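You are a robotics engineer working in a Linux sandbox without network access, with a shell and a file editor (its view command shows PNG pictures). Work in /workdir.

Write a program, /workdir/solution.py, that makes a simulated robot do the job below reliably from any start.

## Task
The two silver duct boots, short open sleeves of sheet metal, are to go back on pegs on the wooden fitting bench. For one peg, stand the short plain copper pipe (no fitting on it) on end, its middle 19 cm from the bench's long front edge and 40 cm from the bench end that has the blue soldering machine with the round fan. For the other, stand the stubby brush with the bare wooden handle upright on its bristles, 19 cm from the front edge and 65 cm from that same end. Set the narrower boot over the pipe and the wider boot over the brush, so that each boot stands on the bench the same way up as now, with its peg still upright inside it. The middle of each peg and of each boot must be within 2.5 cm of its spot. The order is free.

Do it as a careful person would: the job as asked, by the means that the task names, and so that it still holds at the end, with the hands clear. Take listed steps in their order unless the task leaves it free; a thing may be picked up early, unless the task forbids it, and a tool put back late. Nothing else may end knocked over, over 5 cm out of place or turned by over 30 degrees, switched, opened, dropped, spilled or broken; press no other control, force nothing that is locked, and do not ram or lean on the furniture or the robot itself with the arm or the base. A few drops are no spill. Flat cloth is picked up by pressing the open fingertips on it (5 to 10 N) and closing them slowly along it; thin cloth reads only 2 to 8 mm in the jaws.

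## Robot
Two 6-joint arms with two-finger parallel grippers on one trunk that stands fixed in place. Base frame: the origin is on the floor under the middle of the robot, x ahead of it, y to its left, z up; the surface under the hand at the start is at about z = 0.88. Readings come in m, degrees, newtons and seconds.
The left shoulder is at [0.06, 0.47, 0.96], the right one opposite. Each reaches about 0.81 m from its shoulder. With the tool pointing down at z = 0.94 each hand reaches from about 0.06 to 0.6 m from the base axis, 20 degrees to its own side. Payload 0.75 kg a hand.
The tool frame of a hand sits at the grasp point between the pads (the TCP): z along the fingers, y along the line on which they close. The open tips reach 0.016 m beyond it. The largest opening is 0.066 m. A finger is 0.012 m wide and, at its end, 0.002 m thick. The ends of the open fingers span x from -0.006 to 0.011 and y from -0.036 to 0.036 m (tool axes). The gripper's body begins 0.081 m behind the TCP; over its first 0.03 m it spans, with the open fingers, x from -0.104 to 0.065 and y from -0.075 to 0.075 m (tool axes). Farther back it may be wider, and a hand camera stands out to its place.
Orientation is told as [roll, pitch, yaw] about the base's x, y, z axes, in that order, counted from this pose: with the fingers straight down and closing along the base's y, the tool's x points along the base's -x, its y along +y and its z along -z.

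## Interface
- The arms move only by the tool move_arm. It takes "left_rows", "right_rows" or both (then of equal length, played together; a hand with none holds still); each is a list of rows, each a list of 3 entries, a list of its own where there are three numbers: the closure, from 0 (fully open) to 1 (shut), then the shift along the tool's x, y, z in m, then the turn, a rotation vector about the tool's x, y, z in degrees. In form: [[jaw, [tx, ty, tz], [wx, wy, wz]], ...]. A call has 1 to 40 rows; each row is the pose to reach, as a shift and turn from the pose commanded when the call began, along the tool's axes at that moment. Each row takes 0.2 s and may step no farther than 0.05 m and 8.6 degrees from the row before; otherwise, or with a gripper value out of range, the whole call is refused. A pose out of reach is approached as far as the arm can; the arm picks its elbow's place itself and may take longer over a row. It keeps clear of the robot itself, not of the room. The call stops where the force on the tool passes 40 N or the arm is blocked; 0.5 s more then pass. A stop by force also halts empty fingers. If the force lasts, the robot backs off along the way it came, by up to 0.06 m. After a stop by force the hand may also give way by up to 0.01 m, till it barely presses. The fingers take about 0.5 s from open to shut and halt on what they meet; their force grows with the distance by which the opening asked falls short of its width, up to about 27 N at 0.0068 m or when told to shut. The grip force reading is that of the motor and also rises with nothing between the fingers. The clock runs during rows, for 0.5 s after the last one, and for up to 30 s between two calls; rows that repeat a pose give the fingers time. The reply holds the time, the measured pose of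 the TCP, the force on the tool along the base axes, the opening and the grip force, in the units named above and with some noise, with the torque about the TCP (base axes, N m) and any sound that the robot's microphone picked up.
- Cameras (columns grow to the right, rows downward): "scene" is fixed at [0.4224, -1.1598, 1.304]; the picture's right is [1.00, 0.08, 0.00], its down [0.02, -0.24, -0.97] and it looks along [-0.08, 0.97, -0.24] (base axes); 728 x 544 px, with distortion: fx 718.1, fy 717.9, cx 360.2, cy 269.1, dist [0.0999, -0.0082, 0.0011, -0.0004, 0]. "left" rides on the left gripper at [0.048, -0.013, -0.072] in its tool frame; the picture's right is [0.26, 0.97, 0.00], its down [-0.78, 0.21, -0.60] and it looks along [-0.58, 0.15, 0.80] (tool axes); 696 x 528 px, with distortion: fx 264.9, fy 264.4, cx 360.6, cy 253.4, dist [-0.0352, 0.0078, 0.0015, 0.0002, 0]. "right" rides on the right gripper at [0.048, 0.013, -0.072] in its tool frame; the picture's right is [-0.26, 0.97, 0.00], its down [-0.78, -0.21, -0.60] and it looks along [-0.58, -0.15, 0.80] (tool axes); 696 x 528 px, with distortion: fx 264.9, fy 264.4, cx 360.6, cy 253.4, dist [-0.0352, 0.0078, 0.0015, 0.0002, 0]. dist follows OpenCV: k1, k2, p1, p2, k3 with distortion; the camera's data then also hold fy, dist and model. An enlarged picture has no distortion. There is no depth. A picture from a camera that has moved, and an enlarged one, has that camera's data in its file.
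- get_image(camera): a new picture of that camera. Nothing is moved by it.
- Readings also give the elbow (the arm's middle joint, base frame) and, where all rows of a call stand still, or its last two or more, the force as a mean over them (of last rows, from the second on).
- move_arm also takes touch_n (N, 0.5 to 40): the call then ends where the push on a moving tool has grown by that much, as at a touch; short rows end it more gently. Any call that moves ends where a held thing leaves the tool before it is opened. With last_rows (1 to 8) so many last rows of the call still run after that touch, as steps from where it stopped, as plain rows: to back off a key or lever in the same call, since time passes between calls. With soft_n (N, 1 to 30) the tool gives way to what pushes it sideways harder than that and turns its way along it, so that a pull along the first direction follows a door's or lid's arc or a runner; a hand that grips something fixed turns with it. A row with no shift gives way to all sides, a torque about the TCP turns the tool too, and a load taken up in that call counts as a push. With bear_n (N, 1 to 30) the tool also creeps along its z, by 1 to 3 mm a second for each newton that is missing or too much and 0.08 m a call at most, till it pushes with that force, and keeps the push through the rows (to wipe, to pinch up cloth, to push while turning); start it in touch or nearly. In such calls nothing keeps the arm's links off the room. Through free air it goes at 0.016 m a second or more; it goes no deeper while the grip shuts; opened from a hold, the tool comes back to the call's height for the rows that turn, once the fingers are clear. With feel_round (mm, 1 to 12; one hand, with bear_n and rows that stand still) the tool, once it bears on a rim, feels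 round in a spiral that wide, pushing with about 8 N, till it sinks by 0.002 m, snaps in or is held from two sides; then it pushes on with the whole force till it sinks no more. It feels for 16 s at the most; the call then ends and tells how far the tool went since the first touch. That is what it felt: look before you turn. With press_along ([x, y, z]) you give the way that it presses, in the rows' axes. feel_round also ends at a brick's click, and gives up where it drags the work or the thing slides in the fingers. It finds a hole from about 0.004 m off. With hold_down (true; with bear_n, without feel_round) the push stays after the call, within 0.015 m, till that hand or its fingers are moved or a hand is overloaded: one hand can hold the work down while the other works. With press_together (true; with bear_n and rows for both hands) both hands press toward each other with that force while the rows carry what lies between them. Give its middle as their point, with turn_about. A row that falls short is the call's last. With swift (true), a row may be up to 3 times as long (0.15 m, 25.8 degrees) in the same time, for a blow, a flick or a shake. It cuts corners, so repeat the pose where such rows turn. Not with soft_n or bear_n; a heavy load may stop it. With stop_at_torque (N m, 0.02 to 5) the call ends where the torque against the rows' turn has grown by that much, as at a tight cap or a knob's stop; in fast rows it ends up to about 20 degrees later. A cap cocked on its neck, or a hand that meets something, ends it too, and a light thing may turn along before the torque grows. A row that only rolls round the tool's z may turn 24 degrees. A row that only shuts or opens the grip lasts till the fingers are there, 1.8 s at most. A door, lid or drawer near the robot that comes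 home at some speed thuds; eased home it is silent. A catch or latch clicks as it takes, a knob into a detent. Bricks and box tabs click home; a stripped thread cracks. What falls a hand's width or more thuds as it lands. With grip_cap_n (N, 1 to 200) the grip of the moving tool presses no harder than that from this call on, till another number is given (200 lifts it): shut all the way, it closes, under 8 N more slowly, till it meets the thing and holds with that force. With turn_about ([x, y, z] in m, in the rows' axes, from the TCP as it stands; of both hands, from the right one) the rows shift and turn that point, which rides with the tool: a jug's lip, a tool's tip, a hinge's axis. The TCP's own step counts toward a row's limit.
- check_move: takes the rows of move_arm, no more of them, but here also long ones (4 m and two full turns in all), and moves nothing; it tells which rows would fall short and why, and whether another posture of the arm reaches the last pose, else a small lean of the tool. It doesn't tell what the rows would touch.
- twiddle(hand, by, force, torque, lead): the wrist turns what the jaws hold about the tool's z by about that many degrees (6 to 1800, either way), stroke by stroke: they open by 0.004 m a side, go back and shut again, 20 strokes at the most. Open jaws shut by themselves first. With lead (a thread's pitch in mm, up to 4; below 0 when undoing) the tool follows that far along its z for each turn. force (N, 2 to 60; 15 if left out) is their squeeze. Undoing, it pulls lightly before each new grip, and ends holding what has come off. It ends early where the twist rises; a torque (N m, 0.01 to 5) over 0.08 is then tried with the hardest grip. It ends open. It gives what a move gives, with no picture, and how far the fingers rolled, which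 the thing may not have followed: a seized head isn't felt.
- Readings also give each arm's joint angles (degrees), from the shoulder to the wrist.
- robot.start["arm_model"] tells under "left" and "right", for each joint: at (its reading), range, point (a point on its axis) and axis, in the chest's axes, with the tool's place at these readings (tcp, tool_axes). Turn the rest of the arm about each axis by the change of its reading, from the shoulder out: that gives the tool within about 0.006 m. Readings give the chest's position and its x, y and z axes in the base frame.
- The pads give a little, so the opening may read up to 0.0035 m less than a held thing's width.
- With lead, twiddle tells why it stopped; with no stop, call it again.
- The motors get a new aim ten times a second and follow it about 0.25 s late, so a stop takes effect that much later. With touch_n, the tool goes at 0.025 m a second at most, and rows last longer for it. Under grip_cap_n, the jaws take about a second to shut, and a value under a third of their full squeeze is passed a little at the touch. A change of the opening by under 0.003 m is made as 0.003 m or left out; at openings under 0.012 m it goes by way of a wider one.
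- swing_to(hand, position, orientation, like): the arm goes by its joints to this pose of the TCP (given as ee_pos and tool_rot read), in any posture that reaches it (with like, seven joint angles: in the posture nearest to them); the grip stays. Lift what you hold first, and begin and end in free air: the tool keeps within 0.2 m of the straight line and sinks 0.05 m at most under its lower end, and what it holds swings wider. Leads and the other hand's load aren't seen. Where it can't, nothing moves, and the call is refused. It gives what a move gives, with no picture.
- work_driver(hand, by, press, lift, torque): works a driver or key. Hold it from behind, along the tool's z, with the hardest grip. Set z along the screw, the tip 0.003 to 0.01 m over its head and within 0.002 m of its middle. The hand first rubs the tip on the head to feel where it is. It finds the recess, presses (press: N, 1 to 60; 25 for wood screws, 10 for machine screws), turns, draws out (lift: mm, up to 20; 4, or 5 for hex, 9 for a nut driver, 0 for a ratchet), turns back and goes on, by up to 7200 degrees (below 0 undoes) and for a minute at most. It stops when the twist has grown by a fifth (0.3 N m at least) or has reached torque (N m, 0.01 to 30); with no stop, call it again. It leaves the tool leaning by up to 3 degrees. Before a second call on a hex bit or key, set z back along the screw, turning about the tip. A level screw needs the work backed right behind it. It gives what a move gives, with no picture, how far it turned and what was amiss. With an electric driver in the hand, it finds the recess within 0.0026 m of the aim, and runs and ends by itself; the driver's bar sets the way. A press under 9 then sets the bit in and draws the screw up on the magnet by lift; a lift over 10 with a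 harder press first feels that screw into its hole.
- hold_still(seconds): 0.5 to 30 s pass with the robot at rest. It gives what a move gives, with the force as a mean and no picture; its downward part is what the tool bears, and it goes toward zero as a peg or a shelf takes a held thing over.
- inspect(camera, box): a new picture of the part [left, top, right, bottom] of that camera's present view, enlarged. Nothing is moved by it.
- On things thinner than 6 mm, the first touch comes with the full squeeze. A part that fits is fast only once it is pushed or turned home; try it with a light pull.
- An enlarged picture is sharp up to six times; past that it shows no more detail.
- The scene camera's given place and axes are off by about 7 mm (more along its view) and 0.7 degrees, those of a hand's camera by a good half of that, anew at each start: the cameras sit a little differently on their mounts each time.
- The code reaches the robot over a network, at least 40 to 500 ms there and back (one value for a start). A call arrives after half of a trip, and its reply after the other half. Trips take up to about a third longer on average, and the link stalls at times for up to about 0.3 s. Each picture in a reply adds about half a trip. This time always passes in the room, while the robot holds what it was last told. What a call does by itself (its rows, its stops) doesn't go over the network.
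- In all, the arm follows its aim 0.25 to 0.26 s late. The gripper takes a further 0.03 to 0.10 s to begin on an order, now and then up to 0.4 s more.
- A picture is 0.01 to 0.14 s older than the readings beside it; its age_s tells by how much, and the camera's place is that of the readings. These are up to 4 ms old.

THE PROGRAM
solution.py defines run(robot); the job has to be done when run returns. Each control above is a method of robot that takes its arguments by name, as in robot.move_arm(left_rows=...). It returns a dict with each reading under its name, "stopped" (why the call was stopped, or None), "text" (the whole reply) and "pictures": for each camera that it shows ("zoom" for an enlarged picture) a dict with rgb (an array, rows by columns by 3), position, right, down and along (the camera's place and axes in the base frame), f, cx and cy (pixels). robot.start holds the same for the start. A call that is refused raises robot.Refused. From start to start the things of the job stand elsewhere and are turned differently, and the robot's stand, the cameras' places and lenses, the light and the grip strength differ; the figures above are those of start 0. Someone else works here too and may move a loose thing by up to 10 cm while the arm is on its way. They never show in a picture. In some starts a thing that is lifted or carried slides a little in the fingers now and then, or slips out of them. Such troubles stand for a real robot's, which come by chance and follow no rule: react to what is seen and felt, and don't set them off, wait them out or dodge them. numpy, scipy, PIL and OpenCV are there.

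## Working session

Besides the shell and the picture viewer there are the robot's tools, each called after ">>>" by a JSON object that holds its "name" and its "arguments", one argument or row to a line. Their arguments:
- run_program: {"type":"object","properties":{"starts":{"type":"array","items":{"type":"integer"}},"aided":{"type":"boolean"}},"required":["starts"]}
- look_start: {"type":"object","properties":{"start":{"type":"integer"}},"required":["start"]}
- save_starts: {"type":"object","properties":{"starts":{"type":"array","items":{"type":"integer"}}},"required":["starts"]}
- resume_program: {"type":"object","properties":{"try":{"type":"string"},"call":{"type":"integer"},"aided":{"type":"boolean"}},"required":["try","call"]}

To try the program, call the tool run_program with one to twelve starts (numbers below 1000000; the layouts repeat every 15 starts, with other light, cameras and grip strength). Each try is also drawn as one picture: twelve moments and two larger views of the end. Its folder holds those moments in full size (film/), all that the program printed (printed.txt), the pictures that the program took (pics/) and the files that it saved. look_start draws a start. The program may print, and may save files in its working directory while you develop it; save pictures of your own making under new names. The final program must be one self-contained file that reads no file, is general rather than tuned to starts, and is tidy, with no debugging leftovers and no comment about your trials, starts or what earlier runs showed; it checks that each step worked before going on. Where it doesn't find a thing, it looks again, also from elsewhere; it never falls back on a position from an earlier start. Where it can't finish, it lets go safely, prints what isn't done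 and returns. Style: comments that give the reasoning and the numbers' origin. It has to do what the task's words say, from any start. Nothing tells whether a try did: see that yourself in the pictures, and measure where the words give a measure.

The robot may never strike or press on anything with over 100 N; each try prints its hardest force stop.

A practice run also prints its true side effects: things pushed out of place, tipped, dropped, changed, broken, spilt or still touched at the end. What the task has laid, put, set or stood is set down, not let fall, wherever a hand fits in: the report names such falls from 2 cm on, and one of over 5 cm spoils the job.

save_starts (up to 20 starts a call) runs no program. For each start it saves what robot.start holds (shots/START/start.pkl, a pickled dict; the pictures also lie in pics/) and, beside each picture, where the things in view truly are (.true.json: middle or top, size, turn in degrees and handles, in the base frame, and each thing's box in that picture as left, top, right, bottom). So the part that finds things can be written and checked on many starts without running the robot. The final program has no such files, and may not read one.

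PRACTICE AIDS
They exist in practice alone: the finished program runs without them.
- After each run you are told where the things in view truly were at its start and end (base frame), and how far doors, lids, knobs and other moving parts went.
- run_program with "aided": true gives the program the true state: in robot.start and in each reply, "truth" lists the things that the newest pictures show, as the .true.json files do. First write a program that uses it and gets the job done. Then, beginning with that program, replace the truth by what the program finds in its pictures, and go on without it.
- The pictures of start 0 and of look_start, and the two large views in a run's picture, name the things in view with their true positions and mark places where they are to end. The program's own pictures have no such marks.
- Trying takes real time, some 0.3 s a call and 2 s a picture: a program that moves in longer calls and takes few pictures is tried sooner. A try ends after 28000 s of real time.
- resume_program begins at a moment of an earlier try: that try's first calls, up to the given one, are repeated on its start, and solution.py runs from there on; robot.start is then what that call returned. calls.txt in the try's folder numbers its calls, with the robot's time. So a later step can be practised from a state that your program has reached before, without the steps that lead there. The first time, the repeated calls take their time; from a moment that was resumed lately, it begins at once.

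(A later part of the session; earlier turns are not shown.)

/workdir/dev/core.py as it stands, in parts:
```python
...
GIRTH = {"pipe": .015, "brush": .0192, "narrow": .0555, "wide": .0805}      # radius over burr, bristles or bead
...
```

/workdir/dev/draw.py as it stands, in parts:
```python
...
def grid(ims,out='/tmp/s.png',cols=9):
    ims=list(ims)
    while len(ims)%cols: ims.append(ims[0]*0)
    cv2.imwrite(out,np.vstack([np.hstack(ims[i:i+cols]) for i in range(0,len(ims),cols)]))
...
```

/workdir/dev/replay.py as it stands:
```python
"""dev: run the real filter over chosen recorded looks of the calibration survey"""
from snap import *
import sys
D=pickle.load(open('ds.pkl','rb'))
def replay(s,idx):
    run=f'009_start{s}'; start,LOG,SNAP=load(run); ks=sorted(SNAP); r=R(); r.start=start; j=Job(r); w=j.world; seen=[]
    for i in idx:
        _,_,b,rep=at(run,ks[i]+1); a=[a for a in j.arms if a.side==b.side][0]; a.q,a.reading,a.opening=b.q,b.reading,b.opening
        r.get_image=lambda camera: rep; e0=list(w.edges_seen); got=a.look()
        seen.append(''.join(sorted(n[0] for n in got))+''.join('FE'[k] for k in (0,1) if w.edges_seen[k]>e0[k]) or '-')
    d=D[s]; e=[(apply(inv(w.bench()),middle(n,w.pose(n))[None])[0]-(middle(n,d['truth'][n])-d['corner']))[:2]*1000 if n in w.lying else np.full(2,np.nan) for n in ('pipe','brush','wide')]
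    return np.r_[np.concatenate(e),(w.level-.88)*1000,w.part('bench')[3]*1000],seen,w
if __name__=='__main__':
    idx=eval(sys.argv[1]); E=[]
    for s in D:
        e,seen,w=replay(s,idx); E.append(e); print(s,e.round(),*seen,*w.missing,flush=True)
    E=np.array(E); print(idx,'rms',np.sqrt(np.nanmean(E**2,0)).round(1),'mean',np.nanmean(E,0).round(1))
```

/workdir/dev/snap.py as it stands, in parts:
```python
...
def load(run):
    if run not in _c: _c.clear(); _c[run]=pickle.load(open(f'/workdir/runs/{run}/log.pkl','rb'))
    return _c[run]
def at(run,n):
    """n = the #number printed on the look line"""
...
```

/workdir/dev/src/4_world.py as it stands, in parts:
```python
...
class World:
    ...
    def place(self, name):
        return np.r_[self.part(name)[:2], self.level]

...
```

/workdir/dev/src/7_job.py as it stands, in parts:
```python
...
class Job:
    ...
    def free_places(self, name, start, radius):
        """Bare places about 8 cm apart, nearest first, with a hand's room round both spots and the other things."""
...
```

```bash
cd /workdir/dev; cat src/5_arm.py src/6_plan.py
```

```text
# ------------------------------------------------------------------------------------------------ moving

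class Trouble(Exception):
    """A step did not work; the job looks again and tries anew."""


class Arm:
    """Moves one hand to true poses, allowing for the errors that the filter has found and for friction."""
    # Degrees by which friction keeps each joint behind its command; a little less than the readings show,
    # since falling short is safer than overshooting.
    FRICTION = np.array([.1, .7, .55, .15, .3, .1])

    def __init__(self, robot, side, world):
        self.robot, self.side, self.world = robot, side, world
        chest = given_frame(robot.start["chest axes"], robot.start["chest position"])
        self.kinematics = Kinematics(robot.start["arm_model"][side], chest)
        self.jaw, self.lead = 0.0, np.zeros(6)      # lead: how far each joint's command is ahead of the joint
        self.load, self.held = None, None           # the thing in the hand, and its pose in tool axes
        self._read(robot.start)
        # However the hand is turned by the joints' errors, its fingertips are stated to be only millimetres off.
        world.update(lambda x: (world.tool(self, x) - self.reading)[:3, 3] / .005)

    def _read(self, reply):
        self.reading = tool_pose(reply[self.side + "_ee_pos"], *reply[self.side + "_tool_rot"])
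        self.q = self.kinematics.solve(self.reading)
        self.opening = reply[self.side + "_grip_width"]

    @property
    def pose(self):
        return self.world.tool(self)

    @property
    def carried(self):
        return {self.load: self.pose @ self.held} if self.load else {}

    def unload(self):
        """Notes that the load is now somewhere under the hand, and has to be looked for."""
        name, self.load = self.load, None
        self.world.put(name, self.pose @ self.held)
        self.world.missing.add(name)
        return name

    def _send(self, steps):
        rows = [[self.jaw, s[:3, 3].tolist(), Rotation.from_matrix(s[:3, :3]).as_rotvec(degrees=True).tolist()]
                for s in steps]
        try:
            reply = self.robot.move_arm(**{self.side + "_rows": rows})
        except self.robot.Refused as refusal:
            raise Trouble(f"the {self.side} arm refused a move: {refusal}") from refusal
        self._read(reply)
        # Fingers that have lost their load close up to 0; even a boot's wall keeps them 3 mm apart.
        if self.load and self.opening < (.0012 if self.load in WALL else .012):
            raise Trouble(f"{WORDS[self.unload()]} slipped out of the fingers")
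        if reply["stopped"]:
            self.lead[:] = 0
            raise Trouble(f"the {self.side} arm was stopped: {reply['stopped']}")

    def follow(self, poses):
        """Goes through poses that lie at most 25 mm and 5 degrees apart, which leaves room for the lead."""
        forward = self.kinematics.forward
        path = self.kinematics.solve(poses @ inv(self.world.error(self.side, "play")))
        path = np.unwrap(np.vstack([self.q, path - self.world.part((self.side, "joints"))]), period=360, axis=0)
        leads = [self.lead]
        for step in np.diff(path, axis=0):      # a joint that turns round must first take up its friction
            change = np.sign(step) * np.minimum(5 * np.abs(step), 1)
            leads.append(np.clip(leads[-1] + change, -self.FRICTION, self.FRICTION))
        commands = path + leads
        for k in range(0, len(poses), 40):
            self._send(inv(forward(commands[k])) @ forward(commands[k + 1:k + 41]))
        self.lead = np.clip((commands[-1] - self.q + 180) % 360 - 180, -self.FRICTION, self.FRICTION)

    def line(self, goal, step=.02):
        start = self.pose
        far, angle = apart(start, goal)
        share = np.linspace(0, 1, int(max(far / step, angle / 5)) + 3)[1:, None]
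        swing = Rotation.from_matrix(start[:3, :3].T @ goal[:3, :3]).as_rotvec()
        self.follow(frame(start[:3, :3] @ rotation(share * swing), start[:3, 3] + share * (goal - start)[:3, 3]))

    def is_at(self, goal, within=.0045):
        """Sticking joints move in jerks of a few millimetres, so no more is asked."""
        far, angle = apart(self.pose, goal)
        return far < within and angle < 2

    def reach(self, goal, step=.02, within=.0045):
        """A straight move, aimed anew twice at most: more could pile up force against something in the way."""
        for _ in range(3):
            self.line(goal, step)
            if self.is_at(goal, within):
                break

    def travel(self, goal):
        """A long move by the joints, arched as high as it takes to keep hand and load clear of the things."""
        share = np.linspace(0, 1, 121)
        start, end = self.kinematics.solve(np.array([self.pose, goal]))
        plain = self.kinematics.forward(start + share[:, None] * (end - start))
        arches = np.array([-.04, 0, .02, .04, .07, .1, .15])
        paths = raised(plain, arches[:, None] * np.minimum(1, 5 * np.minimum(share, 1 - share)))
        tried = paths[:, 3:-3:3]
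        cost = self.kinematics.strain(tried) + crowding(tried, self.opening, self.world.things, self.world.level)
        if self.load:
            cost += closeness(apply(tried @ self.held, hull(self.load)), self.world.things, self.world.level)
        path = paths[np.argmin(cost.mean(1) + 5 * np.abs(arches))]
        far, angle = apart(path[:-1], path[1:])
        rows = np.cumsum(np.maximum(far / .02, angle / 4))
        self.follow(path[1 + np.minimum(np.searchsorted(rows, np.arange(1, rows[-1] + 1)), len(rows) - 1)])

    def set_opening(self, opening):
        self.jaw = 1 - opening / FULL_OPENING
        self._send(np.array([np.eye(4)] * 2))

    def touch_down(self, goal):
        """Lowers the load in 3 mm steps till the bench holds the hand up. Friction masks the force; the lag tells."""
        self.line(raised(goal, .007), step=.004)
        aim, lead = self.reading[2, 3], self.lead
        while True:
            self._send(frame(pos=np.outer([-.0015, -.003], self.reading[2, :3])))
            aim -= .003
            lag, height = self.reading[2, 3] - aim, self.pose[2, 3] - goal[2, 3]
            self.lead = lead + self.kinematics.solve(raised(self.reading, -lag)) - self.q    # the next move takes it back
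            # A sticking joint lags by up to 5 mm too, so more is asked the higher the hand stops.
            if height < -.007 or lag > .005 + max(height, 0) / 2:
                break
        if height > .015:
            raise Trouble(f"{WORDS[self.load]} does not come down on the bench")

    def let_go(self):
        self.set_opening(WALL_RELEASE if self.unload() in WALL else FULL_OPENING)
        self.withdraw()

    def withdraw(self):
        """Draws an empty hand out along its fingers, then up till it is 4 cm over the tallest thing."""
        clear = self.world.level + .15
        if self.pose[2, 3] < clear:
            self.line(backed(raised(self.pose, .005), HOVER), step=.008)
            self.line(raised(self.pose, max(clear - self.pose[2, 3], .01)))

    def look(self):
        """Takes a picture, measures how the load sits in the fingers, and returns the resting things seen."""
        view = View(self.robot.get_image(camera=self.side)["pictures"][self.side], self.reading, self.opening)
        if self.load:
            view.pose = self.world.camera(self, view)
            view.things = self.world.things
            # A load mostly swings about the pads, a boot by 10 degrees as they flatten on its wall; it may slide too.
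            pads = backed(self.pose, -PAD)
            swings = frame(rotation(np.random.default_rng(0).normal(size=(400, 3)) * np.radians(7)))
            homes = pads @ swings @ inv(pads) @ self.pose @ self.held
            fits = [view.find(self.load, self.pose @ self.held, spread_of(.003, 3)),
                    view.find(self.load, homes, spread_of(.007, 4))]
            fit = fits[int(fits[1].merit > fits[0].merit + .015)]
            if fit.quality > .3 and fit.share > .15:
                change = inv(self.pose @ self.held) @ fit.pose      # a spin about its own axis cannot be seen
                self.held = self.held @ frame(swung_to(change[:3, 2]), change[:3, 3])
        return self.world.observe(self, view)


# ---------------------------------------------------------------------------------------------- planning

PAD = .007          # things are gripped this far beyond the TCP, midway along the pads
HOVER = .045        # the last look before a grip, with the fingertips still clear of the thing
MOVED = .1          # from the task: how far someone may move a thing
HIGH = .1           # the first look, from where a thing that was moved so far is still in view
WALL_RELEASE = .015     # the opening that frees a boot's wall; a wider one would bring a finger near the peg
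DETOUR = 4          # the cost of one move more; about that of passing a thing at 7 mm twice
Move = namedtuple("Move", "cost name goals arm tool held opening")


def closeness(points, things, level):
    """A cost for points that come within 25 mm of a thing or the bench; under 6 mm (twice our error) is barred."""
    gaps = np.array([points[..., 2].min(-1) - level] + [gap(points, name, pose) for name, pose in things.items()])
    return (shortfall(gaps, .025, .012) + BARRED * (gaps < .006)).sum(0)


def crowding(tools, opening, things, level, gripped=None):
    """The cost of hand poses for what they come near. The fingers may near the bench and the gripped thing."""
    others = {name: pose for name, pose in things.items() if name != gripped}
    # The body keeps 2 cm more from the bench, for the low clutter there that is not modelled.
    return (closeness(apply(tools, HAND_BODY), things, level + .02)
            + closeness(apply(tools, fingers(opening).reshape(-1, 3)), others, -1 if gripped else level))


def neighbours(tool, things, load=()):
    """The things that would be in the way of a hand at a pose, or of its load's points, if someone moved them."""
    points = np.vstack([apply(tool, HAND_BODY), *apply(tool, fingers(FULL_OPENING)), *load])
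    return {name: pose for name, pose in things.items() if gap(points, name, pose, wider=MOVED) < .01}


def grips(name, pose):
    """Kinds of grip on a thing: a cost, and the tool's poses in the thing's frame, from every side that is open."""
    def at(point, lean, yaws):
        return turn(UP, yaws), backed(tool_pose(point, 0, lean), PAD)

    everywhere = np.arange(0, 360, 15)
    if name in WALL:        # by the wall, 16 mm under the rim; the hand may lean along the wall to gain reach
        kinds = [(-lean / 50, *at((0, side * WALL[name], .074), lean, everywhere))
                 for lean in (0, -15, -30, -45) for side in (1, -1)]
    elif tilt(pose) < 45:   # near the top, so that it hangs steadily
        kinds = [(-lean / 100, *at((0, 0, HEIGHT[name] - .024), lean, everywhere)) for lean in (0, -15, -30, -40, -50)]
    else:
        # A lying peg is taken from above, a little over its middle. With the hand leaning toward the peg's top (a
        # lean under 90), it slopes down to the peg once that is upright, clear of the bench; the other leans serve
        # to fetch it nearer. Turned half round, the hand has its camera by the peg's top and sees less of the foot.
        down = np.degrees(np.arctan2(-pose[2, 1], -pose[2, 0]))
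        kinds = [(abs(lean - 65) / 30 + 10 * (height - .06) + half,
                  *at((0, 0, height), lean if half else -lean, [down + 180 * half]))
                 for lean in (60, 65, 70, 80, 90, 110, 130) for half in (0, 1) for height in (.06, .07)]
    return np.array([cost for cost, _, _ in kinds]), np.array([frame(spins) @ tool for _, spins, tool in kinds])


def pegs_under(name, things, place):
    """The pegs that a thing would stand round at a place."""
    return {peg for peg in BOOT_OF.keys() & things.keys()
            if name in WALL and level_distance(middle(peg, things[peg]), place) < GIRTH[name]}


def lift_for(name, things, *places):
    """How high a thing is lifted at places: a boot with a peg in the way clears it by 25 mm, all else stays low."""
    return .025 + max((HEIGHT[peg] for place in places for peg in pegs_under(name, things, place)), default=.02)


def placings(arm, name, held, goals, things):
    """The tool poses that bring a held thing to some poses, which differ by its own spin alone, and their costs."""
    tools = goals @ inv(held)[..., None, :, :]
    place, level = middle(name, goals[0]), arm.world.level
    others = {n: pose for n, pose in things.items() if n != name}
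    lift = lift_for(name, others, place)
    for peg in pegs_under(name, others, place):
        # A boot is shifted toward the hand till the finger inside is 12 mm from the peg; by 11 mm at most, which
        # leaves over half of what the task allows.
        room = gap(apply(tools, fingers(WALL_RELEASE).reshape(-1, 3)), peg, things[peg])
        tools[..., :2, 3] += np.clip(.012 - room, 0, .011)[..., None] * unit(tools[..., :2, 3] - place[:2])
    cost = sum(arm.kinematics.strain(t) for t in (tools, raised(tools, lift), backed(tools, HOVER)))
    opening, after = WALL_RELEASE if name in WALL else FULL_OPENING, {**others, name: goals[0]}
    cost += np.max([crowding(t, opening, after, level, name) for t in (tools, backed(tools, HOVER))], 0)
    if name in WALL:            # its own peg belongs inside it
        others = {n: pose for n, pose in others.items()
                  if n != PEG_OF[name] or level_distance(middle(n, pose), place) > .025}
    return tools, cost + closeness(apply(goals[0], hull(name)), others, -1)


def best_move(arms, name, goals, things, failed):
    """The arm and grip that take a thing up and bring it to a goal at the least cost; failed grips cost more."""
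    poses, moves, level = [things[name]], [], arms[0].world.level
    if name == "pipe" and tilt(poses[0]) > 45:      # either end of the pipe will do as its foot
        poses.append(poses[0] @ frame(turn(AHEAD, 180), UP * HEIGHT[name]))
    lift = lift_for(name, things, middle(name, poses[0]))
    for pose in poses:
        base, ways = grips(name, pose)
        tools, held = pose @ ways, inv(ways)
        base = base[:, None] + sum(2 * (far < .015) * (angle < 40) for far, angle in (apart(tools, t) for t in failed))
        placed = {arm: placings(arm, name, held[:, 0], goals, things) for arm in arms}      # the same from any side
        for opening, extra in ((.03, 0), (WALL_RELEASE, 2)) if name in WALL else ((FULL_OPENING, 0), (.05, 1)):
            near = base + extra + sum(crowding(t, opening, things, level, name) for t in (tools, backed(tools, HOVER)))
            for arm, (ends, at_end) in placed.items():
                # Short ways, and a last joint near the middle of its range, are preferred a little.
                q = arm.kinematics.solve(tools)
                way = np.abs(arm.kinematics.solve(ends)[:, None] - q[:, :, None]).max(-1) / 150
                cost = near + (at_end[:, None] + way).min(-1) + np.abs(q[..., 5]) / 200
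                cost += sum(arm.kinematics.strain(t) for t in (tools, raised(tools, lift), backed(tools, HIGH)))
                best = np.unravel_index(np.argmin(cost), cost.shape)
                moves.append(Move(cost[best], name, goals, arm, tools[best], held[best], opening))
    return min(moves, key=lambda move: move.cost)


def vantage(arms, point, yaw):
    """An arm and a pose that point the fingers at a point, which puts it amid the picture's unobstructed half."""
    lean, swing = lattice(np.arange(0, 41, 5), np.arange(-90, 91, 15)).T
    tools = backed(frame(turn(UP, yaw + swing) @ turn(LEFT, -lean) @ TOOL_DOWN, point), .26)
    costs = np.array([arm.kinematics.strain(tools) + lean / 10 + np.abs(swing) / 60
                      + level_distance(arm.kinematics.shoulder, point) for arm in arms])
    which, best = np.unravel_index(np.argmin(costs), costs.shape)
    return arms[which], tools[best]
```

```bash
cd /workdir/dev; cat src/7_job.py; cat debug.py; cat snap.py; cat fault.py
```

```text
# ----------------------------------------------------------------------------------------------- the job

ALLOWED = .025      # from the task
GOOD = .019         # a thing seen farther off is moved again; the rest is kept for the error of seeing
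CENTRED = .01       # asked of a peg at first, since its error carries over to its boot
# Openings that show a sound grip: the thing's thickness, less the 3.5 mm that the pads give, or more if it is askew.
WIDTHS = {"pipe": (.02, .033), "brush": (.017, .035), "narrow": (.0012, .011), "wide": (.0012, .011)}


class Job:
    def __init__(self, robot):
        self.world = World()
        self.arms = [Arm(robot, side, self.world) for side in ("right", "left")]
        self.busy = list(self.arms)     # the arms that are out over the work
        self.moved = []                 # the names of the things set down so far
        self.adrift = set()             # taken up and not set down since; wherever such a thing fell, it is set anew
        self.failed = []                # the tool poses of grips that came to nothing

    def park(self, arm):
        """High, in front of its own shoulder: out of the other arm's way and clear of the work."""
        side = np.sign(arm.kinematics.shoulder[1])
        arm.jaw = 0.0
        arm.travel(tool_pose((.3, .42 * side, self.world.level + .28), yaw=-25 * side))

    def use(self, arm=None):
        for other in self.busy:
            if other is not arm:
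                self.park(other)
        self.busy = [arm] if arm else []

    def survey(self, near=None):
        """Looks till the bench's edges and all four things are known: near a place first, then all over."""
        world = self.world

        def row(x, *ys):
            return [np.array([x, y, world.level]) for y in ys]

        # One picture covers 20 cm ahead by 60 cm across; the front row also shows the edges.
        places = row(.32, -.18) + row(.35, -.42) + row(.43, -.3) + row(.32, .1) + row(.43, .2)
        views = list(zip(places, (0, 60, 0, 0, 0)))     # a turned hand tells the wrist's errors from the rest
        least = len(views) if near is None else 0
        views += [(place, yaw) for yaw in (25, -25) for place in row(.32, .35, -.05, -.5) + row(.5, -.35, 0, .3)]
        if near is not None:
            views = [(near, yaw) for yaw in (0, 50, -50)] + views
        for count, (place, yaw) in enumerate(views, 1):
            arm, tool = vantage(self.arms, place, yaw)
            self.use(arm)
            arm.jaw = 0.0
            arm.travel(tool)
            arm.look()
            if count >= least and min(world.edges_seen) >= 2 and not world.missing:
                return

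    def confirm(self, name):
        """Looks afresh at a thing and at the peg in it, and searches for whatever is then unaccounted for."""
        self.world.missing |= {name} | {peg for peg in BOOT_OF if self.world.boot_round(peg) == name}
        self.survey(self.world.place(name))

    def in_place(self, name, within=GOOD):
        world = self.world
        if name in world.missing or world.lying.get(name, True):
            return False
        if name in WALL and not (self.in_place(PEG_OF[name], within) and world.boot_round(PEG_OF[name]) == name):
            return False
        return level_distance(world.place(name), world.spot(name)) < within

    def undone(self):
        loose = [peg for peg in BOOT_OF if not self.world.boot_round(peg) and self.moved.count(peg) < 2]
        return [name for name in ORDER
                if name in self.adrift or not self.in_place(name, CENTRED if name in loose else GOOD)]

    def free_places(self, name, start, radius):
        """Bare places about 8 cm apart, nearest first, with a hand's room round both spots and the other things."""
        world = self.world
        places = world.on_bench(np.arange(radius + .03, .3, .02), np.arange(radius + .03, 1, .02))
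        room = [level_distance(places, world.spot(boot)) - GIRTH[boot] for boot in WALL]
        room += [gap(places[:, None] + .01 * UP, other, pose, wider=MOVED / 2 * (other in world.missing))
                 for other, pose in world.things.items() if other != name]
        places = places[(np.min(room, 0) > GIRTH[name] + .07) & world.bare(places, radius + .015)]
        chosen = []
        for place in places[np.argsort(level_distance(places, start))]:
            if all(level_distance(place, other) > .075 for other in chosen):
                chosen.append(place)
        return chosen

    def plan(self, name):
        """The next move toward putting a thing in its place.

        Where the direct move is cramped or out of reach, that thing or one in its way is first put aside.
        """
        world, things = self.world, self.world.things

        def best(thing, goals, among=things):
            return best_move(self.arms, thing, goals, among, self.failed)

        def asides(thing):
            start = world.place(thing)
            options = [standing(place) for place in self.free_places(thing, start, GIRTH[thing])[:6]]
            if world.lying[thing]:      # far out, the wrist cannot stand a peg up from every heading
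                options += [resting(thing, place, np.radians([heading])) for heading in range(0, 360, 45)
                            for place in self.free_places(thing, start, HEIGHT[thing] / 2)]
            return [move for move in (best(thing, goals) for goals in options) if move.cost < BARRED]

        if min(world.edges_seen) == 0:
            raise Trouble("could not find the bench's edges")
        plans = []
        for lost in world.missing:
            if lost not in BOOT_OF or world.boot_round(lost) in world.missing | {None}:
                raise Trouble(f"could not find {WORDS[lost]}")
            # A peg that has tipped against its boot fits no resting pose; it lies down once the boot is off.
            plans += [(move.cost, move) for move in asides(world.boot_round(lost))]
        if not world.missing:
            # A boot goes midway between its spot and its peg.
            goals = standing((world.spot(name) + world.place(PEG_OF[name])) / 2 if name in WALL else world.spot(name))
            direct = best(name, goals)
            plans = [(direct.cost, direct)] if direct.cost < BARRED else []
            for other in things.keys() - {PEG_OF.get(name)} if direct.cost > 2 * DETOUR else ():
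                rest = {n: pose for n, pose in things.items() if n != other}
                if other == name or best(name, goals, rest).cost + DETOUR < direct.cost:
                    plans += [(DETOUR + move.cost + best(name, goals, {**rest, other: move.goals[0]}).cost, move)
                              for move in asides(other)]
            plans = [plan for plan in plans if plan[0] <= direct.cost]
        if not plans:
            raise Trouble(f"found no safe way to move {WORDS[name]}")
        return min(plans, key=lambda plan: plan[0])[1]

    def look_out(self, arm, expected):
        """Looks, and breaks off if one of some things is no longer at its pose. Returns the things seen."""
        seen = arm.look()
        for name, pose in expected.items():
            if name in self.world.missing or name in seen and apart(self.world.pose(name), pose)[0] > .015:
                raise Trouble(f"{WORDS[name]} is not where it was")
        return seen

    def take(self, move):
        """Nears a thing in two stages with a look at each, grips it and checks the grip."""
        name, arm, world = move.name, move.arm, self.world
        expected = neighbours(move.tool, world.present)

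        def tool():
            return world.pose(name) @ inv(expected[name]) @ move.tool

        self.use(arm)
        arm.jaw = 0.0
        arm.travel(backed(tool(), HIGH))
        for hidden in expected.keys() - self.look_out(arm, expected):     # behind a finger, or beside the picture
            arm.travel(vantage([arm], world.place(hidden), 0)[1])
            self.look_out(arm, expected)
            arm.travel(backed(tool(), HIGH))
        arm.reach(backed(tool(), HOVER))
        if name not in self.look_out(arm, expected):
            raise Trouble(f"{WORDS[name]} cannot be made out from close by")
        arm.set_opening(move.opening)
        arm.line(backed(tool(), .015), step=.01)
        arm.reach(tool(), step=.005)
        if apart(arm.pose, tool())[0] > .009:
            raise Trouble(f"the fingers did not get round {WORDS[name]}")
        held = inv(arm.pose) @ tool() @ move.held
        arm.set_opening(0)
        if not WIDTHS[name][0] < arm.opening < WIDTHS[name][1]:
            arm.set_opening(move.opening)
            raise Trouble(f"the grip on {WORDS[name]} failed")
        arm.load, arm.held = name, held
        del world.lying[name]
        self.adrift.add(name)

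    def set_down(self, arm, goals):
        """Carries the load over its goal and sets it down there, minding how it sits in the fingers on the way."""
        name, world = arm.load, self.world
        foot, place = arm.carried[name][:3, 3], middle(name, goals[0])
        lift = lift_for(name, world.things, foot, place)
        arm.reach(raised(arm.pose, max(world.level + lift - foot[2], 0)), step=.012, within=.01)
        arm.look()
        tools, cost = placings(arm, name, arm.held, goals, world.things)
        cost += np.abs(arm.kinematics.solve(tools) - arm.q).max(-1) / 150
        if cost.min() >= BARRED:
            raise Trouble(f"there is no room to set {WORDS[name]} down")
        tool = tools[np.argmin(cost)]
        goal = tool @ arm.held
        expected = neighbours(tool, world.present, apply(goal, hull(name)))

        def over(height):
            return raised(goal, height) @ inv(arm.held)

        arm.travel(over(lift))
        for height in (lift, .07, .015) if lift > .07 else (lift, .015):
            arm.reach(over(height), step=.012)
            self.look_out(arm, expected)
            if not arm.is_at(over(height)):
                arm.reach(over(height))
        arm.touch_down(over(0))
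        arm.look()
        if apart(arm.carried[name], goal)[1] > 8:       # the pipe would topple at 14 degrees
            raise Trouble(f"{WORDS[name]} does not stand straight")
        self.moved.append(name)
        self.adrift.remove(name)
        arm.let_go()

    def recover(self, arm, goals):
        """After trouble: sets what the hand still holds on its goal or a free place, and brings the hand clear."""
        if arm.load:
            ready = not self.world.missing and (arm.load not in WALL or self.in_place(PEG_OF[arm.load]))
            places = self.free_places(arm.load, arm.carried[arm.load][:3, 3], GIRTH[arm.load])
            for option in [goals] * ready + [standing(place) for place in places[:3]]:
                if arm.load and attempt(self.set_down, arm, option):
                    return
        if arm.load:        # as it hangs, then, straight down
            lowest = apply(arm.carried[arm.load], hull(arm.load))[:, 2].min()
            attempt(arm.touch_down, raised(arm.pose, self.world.level - lowest))
        attempt(arm.let_go if arm.load else arm.withdraw)

    def carry_out(self, move):
        if not (attempt(self.take, move) and attempt(self.set_down, move.arm, move.goals)):
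            self.failed.append(move.tool)
            self.recover(move.arm, move.goals)
        self.confirm(move.name)

    def step(self):
        """Makes the next move; once none is left, looks at both pairs again, since either may have been disturbed."""
        if self.world.missing or not min(self.world.edges_seen):
            self.survey()
        if self.undone():
            self.carry_out(self.plan(self.undone()[0]))
        if not self.undone():
            for boot in WALL:
                self.confirm(boot)


def attempt(action, *arguments):
    """Whether an action came off without trouble."""
    try:
        action(*arguments)
    except Trouble as trouble:
        print("Trouble:", trouble)
        return False
    return True


def run(robot):
    job = Job(robot)
    setbacks = 0
    for _ in range(16):         # four moves do the job if all goes well
        setbacks = 0 if attempt(job.step) else setbacks + 1
        if setbacks == 3 or not job.undone():
            break
    attempt(job.use)
    for name in ORDER:
        if not job.in_place(name, ALLOWED):
            goal = f"over {WORDS[PEG_OF[name]]}" if name in WALL else "upright"
            print(f"Not done: {WORDS[name]} does not stand {goal} on its spot.")

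# ================================================================ debug tail (dev only)
import pickle, builtins, traceback, time
_OUT = open('out.txt', 'w'); _LOG = []; _TRUE = {}; _T = [0]
_NAMES={'pipe':'rough pipe end','brush':'paste brush','narrow':'hundred millimetre duct collar','wide':'hundred and fifty millimetre duct collar'}
np.set_printoptions(suppress=True, linewidth=250, precision=1)
def dbg(*a): builtins.print(f"{_T[0]:6.1f} #{len(_LOG)}", *a, file=_OUT, flush=True)
def print(*a): dbg('PRINT', *a); builtins.print(*a)
def _slim(r): return {**r, 'pictures': {c: {k: v for k, v in p.items() if k != 'rgb'} for c, p in r.get('pictures', {}).items()}}
class _Spy:
    def __init__(s, robot): s.r = robot; s.start = robot.start; s.Refused = robot.Refused; s.note(robot.start)
    def note(s, r):
        _T[0] = r.get('time', _T[0])
        for t in r.get('truth', []):
            for n, f in _NAMES.items():
                if t['name'] == f: _TRUE[n] = t
    def __getattr__(s, k):
        def call(**kw):
            r = getattr(s.r, k)(**kw); _LOG.append((k, kw, _slim(r))); s.note(r); return r
        return call
def _wrap(cls, name, after=None, before=None):
    f = getattr(cls, name); static = isinstance(cls.__dict__[name], staticmethod)
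    def g(*a, **k):
        if before: before(*a, **k)
        r = f(*a, **k)
        if after: after(r, *a, **k)
        return r
    setattr(cls, name, staticmethod(g) if static else g)
def _terr(n, pose):
    if n not in _TRUE: return ''
    return f"e{(middle(n, pose) - _TRUE[n]['centre']) * 1000} t{tilt(pose):.0f}/{_TRUE[n]['tilt']}"
def _follow(r, arm, poses):
    far, ang = apart(arm.pose, poses[-1]); rep = _LOG[-1][2]
    dbg('   mv', arm.side[0], len(poses), (arm.pose[:3, 3] * 1000).round(), 'err', (arm.pose - poses[-1])[:3, 3] * 1000, f'{ang:.1f}', 'F', np.round(rep[arm.side + '_contact_force']), 'w', arm.opening)
def _look(r, arm):
    w = arm.world
    dbg(' look', arm.side[0], 'edges', w.edges_seen, 'bench', np.r_[w.bench()[:3, 3], w.part('bench')[3]] * 1000, '|', 'cam', (w.tool(arm) @ [.048, 0, -.072, 1])[:3] * 1000 // 1, *[f"{n}{'L' * w.lying[n]} {w.place(n)[:2] * 1000} {_terr(n, w.pose(n))} |" for n in sorted(r)], *[f"HELD {n} {_terr(n, p)} tilt {tilt(p):.1f}" for n, p in arm.carried.items()], *(['MISSING', *w.missing] if w.missing else []))
_wrap(Arm, 'follow', _follow); _SNAP = {}
def _snap(arm):
    w = arm.world
    _SNAP[len(_LOG)] = dict(x=w.x.copy(), cov=w.cov.copy(), lying=dict(w.lying), missing=set(w.missing), edges=list(w.edges_seen), side=arm.side, shown=w.shown.copy(), wooden=w.wooden.copy(), load=arm.load, held=arm.held, q=arm.q, reading=arm.reading, opening=arm.opening)
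_wrap(Arm, 'look', _look, _snap)
_wrap(Arm, 'set_opening', lambda r, arm, o: dbg('   jaw', o, arm.opening))
_wrap(View, 'find', lambda r, v, n, homes, s: dbg(f'      fit {n} n={homes.size // 16} m{r.merit:.2f} q{r.quality:.2f} s{r.share:.2f} t{r.tints[0]:.2f}/{r.tints[-1]:.2f} tilt{tilt(r.pose):.0f}', (middle(n, r.pose) * 1000).round()))
_wrap(World, 'update', lambda r, w, m: r or dbg('      gate rejects', m.__qualname__.split('.')[1]))
_wrap(Job, 'plan', lambda r, j, n: dbg('PLAN', n, '->', r.name, (r.goals[0][:3, 3] * 1000).round(), len(r.goals), f'cost {r.cost:.1f}', r.arm.side, 'open', r.opening, 'q', r.arm.kinematics.solve(r.tool).round(), f'lean {180 - tilt(r.tool):.0f}'))
_wrap(Arm, 'touch_down', lambda r, a, g: dbg('   down at', ((a.pose - g)[:3, 3] * 1000).round(1), 'lead', a.lead, 'F', _LOG[-1][2][a.side + '_contact_force']))
for _n in ('set_down', 'touch_down', 'let_go', 'survey', 'park', 'recover'):
    _wrap(Job if hasattr(Job, _n) else Arm, _n, before=lambda *a, _n=_n, **k: dbg('STEP', _n))
_run = run
def run(robot):
    spy = _Spy(robot); t = time.process_time()
    try: _run(spy)
    except Exception: dbg('CRASH', traceback.format_exc()); raise
    finally:
        dbg('END cpu', round(time.process_time() - t), 'MB', __import__('resource').getrusage(0).ru_maxrss // 1000)
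        pickle.dump((_slim(robot.start), _LOG, _SNAP), open('log.pkl', 'wb'))
"""dev: rebuild world/arm/view at a recorded look"""
import pickle,time,glob
from core import *
from draw import *
np.set_printoptions(suppress=True,linewidth=200,precision=2)
NAMES={'pipe':'rough pipe end','brush':'paste brush','narrow':'hundred millimetre duct collar','wide':'hundred and fifty millimetre duct collar'}
class R: pass
_c={}
def load(run):
    if run not in _c: _c.clear(); _c[run]=pickle.load(open(f'/workdir/runs/{run}/log.pkl','rb'))
    return _c[run]
def at(run,n):
    """n = the #number printed on the look line"""
    start,LOG,SNAP=load(run); s=SNAP[n-1]; rep=LOG[n-1][2]
    k=sum(e[0]=='get_image' for e in LOG[:n-1]); f=sorted(glob.glob(f'/workdir/runs/{run}/pics/*.png'))[3+k]
    rep={**rep,'pictures':{s['side']:{**rep['pictures'][s['side']],'rgb':cv2.imread(f)[...,::-1].copy()}}}
    r=R(); r.start=start; r.get_image=lambda camera: rep
    j=Job(r); w=j.world; w.x,w.cov,w.lying,w.missing,w.edges_seen=s['x'].copy(),s['cov'].copy(),dict(s['lying']),set(s['missing']),list(s['edges'])
    w.shown,w.wooden=s['shown'].copy(),s['wooden'].copy()
    a=[a for a in j.arms if a.side==s['side']][0]
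    a.load,a.held,a.q,a.reading,a.opening=s['load'],s['held'],s['q'],s['reading'],s['opening']
    return j,w,a,rep
def view_at(run,n):
    j,w,a,rep=at(run,n); v=View(rep['pictures'][a.side],a.reading,a.opening); v.pose=w.camera(a,v); v.things={**w.things,**a.carried}
    return j,w,a,v
def pics(run,ns,out='/tmp/s.png',cols=3,scale=1,over=True):
    ims=[]
    for n in ns:
        j,w,a,v=view_at(run,n); im=overlay(v,list(v.things.items())) if over else v.rgb.copy()
        im=cv2.resize(im,None,fx=scale,fy=scale,interpolation=cv2.INTER_AREA)[...,::-1].copy()
        cv2.putText(im,f'{run} #{n}',(5,18),0,.55,(0,0,0),3);cv2.putText(im,f'{run} #{n}',(5,18),0,.55,(0,255,255),1); ims.append(im)
    grid(ims,out,min(cols,len(ims)))
if __name__=='__main__':
    import sys; pics(sys.argv[1],[int(n) for n in sys.argv[2].split(',')],over=len(sys.argv)<4)

# ================================================================ fault injection (dev only)
_FAULTS = FAULTLIST
_F = {}
_travel = Arm.travel
def _faulty(arm, goal):
    if not _F:
        _F['rng'] = np.random.default_rng(int(abs(arm.robot.start['left_ee_pos'][0] * 1e4 + arm.robot.start['right_ee_pos'][1] * 1e6)))
        _F["f"] = _FAULTS[int(_F["rng"].random() * 997) % len(_FAULTS)]; builtins.print("fault", _F["f"])
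    name, share, lean = _F['f']
    if arm.load != name or 'done' in _F: return _travel(arm, goal)
    _F['done'] = 1; rng = _F['rng']
    a, b = arm.kinematics.solve(np.array([arm.pose, goal]))
    for _ in range(50):
        mid = arm.kinematics.forward(a + rng.uniform(*share) * (b - a)); ang = rng.uniform(0, 7)
        mid[:3, :3] = turn(np.array([np.cos(ang), np.sin(ang), 0]), lean) @ mid[:3, :3]
        if arm.kinematics.strain(mid) < 2: break
    if name == 'pipe': mid = raised(mid, .02)
    _travel(arm, mid); dbg('FAULT', _F['f'])
    arm.robot.move_arm(**{arm.side + '_rows': [[.0 if name in BOOT_OF else .6, [0, 0, 0], [0, 0, 0]]] * 4})
    arm.line(raised(arm.pose, .001)) if False else None
    arm.robot.move_arm(**{arm.side + '_rows': [[.0 if name in BOOT_OF else .6, [0, 0, -.01 * k], [0, 0, 0]] for k in (1, 2, 3)]})
    arm.set_opening(0); _travel(arm, goal)
Arm.travel = _faulty
```

```bash
cd /workdir/dev; ls ../runs | tail -20; cat t_map.py; cat t_rival.py; grep -n "PLAN\|PRINT\|FAULT" ../runs/014_start70/out.txt ../runs/014_start74/out.txt 2>/dev/null| cut -c1-220
```

```text
012_start54
012_start56
012_start58
012_start59
013_start60
013_start61
013_start62
013_start63
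013_start64
013_start65
013_start66
013_start68
014_start67
014_start70
014_start71
014_start72
014_start73
014_start74
014_start75
014_start76
from replay import *
ims=[]
for s in (23,24,15,28,22,20):
    e,seen,w=replay(s,(2,5,1,11,12)); print(s,e.round(),*seen,*w.missing)
    im=np.zeros(w.shown.shape+(3,),np.uint8); f=w.wooden/np.maximum(w.shown,1)
    im[...,1]=f*220; im[...,2]=230; im[w.shown==0]=0; im[f==1]=(120,200,230)
    ims.append(cv2.resize(im[::-1,::-1],None,fx=4,fy=4,interpolation=0))
grid(ims,cols=2)
from snap import *
import sys
for run in sys.argv[1:]:
    start,LOG,SNAP=load(run)
    for n,s in SNAP.items():
        if n<14: continue
        for name in s['missing']&{'pipe','brush'}&s['lying'].keys():
            j,w,a,v=view_at(run,n+1); v.things={**w.present,**{b:w.pose(b) for b in WALL if b in w.lying}}
            places=lattice(w.XS,w.YS,w.level); places=places[(apply(inv(w.bench()),places)[:,:2]>0).all(1)]
            tr=[t for t in LOG[n][2].get('truth',[]) if t['name']==NAMES[name]]
            pose=w.pose(name); far=np.linalg.norm(middle(name,pose)-v.pose[:3,3])
            f=[v.find(name,pose,spread_of(.005+.02*far,3))]+[v.search(name,places,l) for l in (False,True)]
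            print(run,n+1,name,'true tilt',tr and tr[0]['tilt'],*[f"{k} m{x.merit:.2f} q{x.quality:.2f} s{x.share:.2f} t{x.tints.min():.2f} d{1000*np.linalg.norm(middle(name,x.pose)-(tr[0]['centre'] if tr else middle(name,pose))):.0f} |" for k,x in zip(('again','stand','lie'),f) if x])
../runs/014_start70/out.txt:32:  36.4 #14 PLAN brush -> brush [392.  67. 879.] 24 cost 0.3 left open 0.066 q [63. 36. 59. -1. 70.  3.] lean 15
../runs/014_start70/out.txt:51:  62.1 #25 FAULT ('brush', (0.1, 0.9), 60)
../runs/014_start70/out.txt:52:  67.1 #28 PRINT Trouble: the brush slipped out of the fingers
../runs/014_start70/out.txt:72:  90.4 #35 PLAN brush -> wide [412. 390. 878.] 24 cost 0.2 left open 0.03 q [ 58.   2. 108.   0.  71.  -2.] lean 0
../runs/014_start70/out.txt:119: 152.6 #62 PLAN brush -> brush [391.  68. 879.] 24 cost 1.4 left open 0.066 q [ 49.  15. 107.  23.  33. 138.] lean 29
../runs/014_start70/out.txt:167: 220.3 #91 PLAN pipe -> pipe [ 390. -181.  880.] 24 cost 0.9 right open 0.066 q [36. 32. 78. 15. 91. 34.] lean 25
../runs/014_start70/out.txt:214: 277.4 #119 PLAN narrow -> narrow [ 392. -182.  880.] 24 cost 1.5 right open 0.03 q [ 44. -14. 125.   0.  69.  -1.] lean 0
../runs/014_start70/out.txt:270: 333.5 #150 PLAN wide -> wide [393.  71. 880.] 24 cost 0.2 left open 0.03 q [ 25.   1. 108.   0.  71.  -5.] lean 0
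../runs/014_start74/out.txt:31:  31.8 #12 PLAN brush -> brush [391.  75. 878.] 24 cost 0.3 left open 0.066 q [66. 34. 63. -2. 68.  7.] lean 15
../runs/014_start74/out.txt:56:  58.1 #26 FAULT ('brush', (0.1, 0.9), 70)
../runs/014_start74/out.txt:57:  62.6 #29 PRINT Trouble: the brush slipped out of the fingers
../runs/014_start74/out.txt:329: 347.1 #119 PRINT Trouble: could not find the brush
../runs/014_start74/out.txt:447: 470.6 #159 PRINT Trouble: could not find the brush
../runs/014_start74/out.txt:542: 564.0 #190 PLAN brush -> brush [395.  71. 878.] 24 cost 1.4 left open 0.066 q [  65.   10.  115.  -22.   29. -142.] lean 29
../runs/014_start74/out.txt:594: 649.6 #222 PLAN pipe -> pipe [ 395. -179.  878.] 24 cost 2.2 right open 0.066 q [ 58.   8. 118. -38.  43. -96.] lean 30
../runs/014_start74/out.txt:644: 730.2 #255 PLAN narrow -> narrow [ 396. -179.  878.] 24 cost 1.5 right open 0.03 q [ 32.   7. 101.   0.  72.   2.] lean 0
../runs/014_start74/out.txt:704: 779.9 #286 PLAN wide -> wide [395.  72. 878.] 24 cost 0.3 left open 0.03 q [ 47.  -2. 112.   0.  70.   2.] lean 0
```

```bash
cd /workdir/dev; cat > t_map2.py <<'E'
from snap import *
import sys
ims=[]
for a in sys.argv[1:]:
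    run,n=a.split(':'); start,LOG,SNAP=load(run); n=min(k for k in SNAP if k>=int(n))+1
    j,w,arm,rep=at(run,n)
    im=np.zeros(w.shown.shape+(3,),np.uint8); f=w.wooden/np.maximum(w.shown,1)
    im[...,1]=f*220; im[...,2]=230; im[w.shown==0]=0; im[f==1]=(120,200,230)
    im=cv2.resize(im,None,fx=5,fy=5,interpolation=0)
    def px(p): return (int((p[1]-w.YS[0])/w.CELL*5),int((p[0]-w.XS[0])/w.CELL*5))
    for name,col in (('wide',(255,0,0)),('pipe',(0,120,0))):
        if name in w.lying:
            for p in j.free_places(name,w.place(name),GIRTH[name])[:6]: cv2.circle(im,px(p),int(GIRTH[name]/w.CELL*5),col,1)
    for name in w.lying: cv2.circle(im,px(w.place(name)),int(GIRTH[name]/w.CELL*5),(255,255,255),2)
    ims.append(im[::-1,::-1].copy())
grid(ims,'/tmp/s.png',2)
E
python3 t_map2.py 014_start70:35 014_start74:12 014_start72:12 014_start75:12 013_start60:12 013_start61:12; ls ../runs/014_start70/ ../runs/014_start70/film
```

```text
../runs/014_start70/:
calls.txt
film
film.png
log.pkl
out.txt
pics
printed.txt
solution.py

../runs/014_start70/film:
00_0s.png
01_19s.png
02_48s.png
03_69s.png
04_90s.png
05_130s.png
06_161s.png
07_211s.png
08_254s.png
09_302s.png
10_383s.png
11_427s.png
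```

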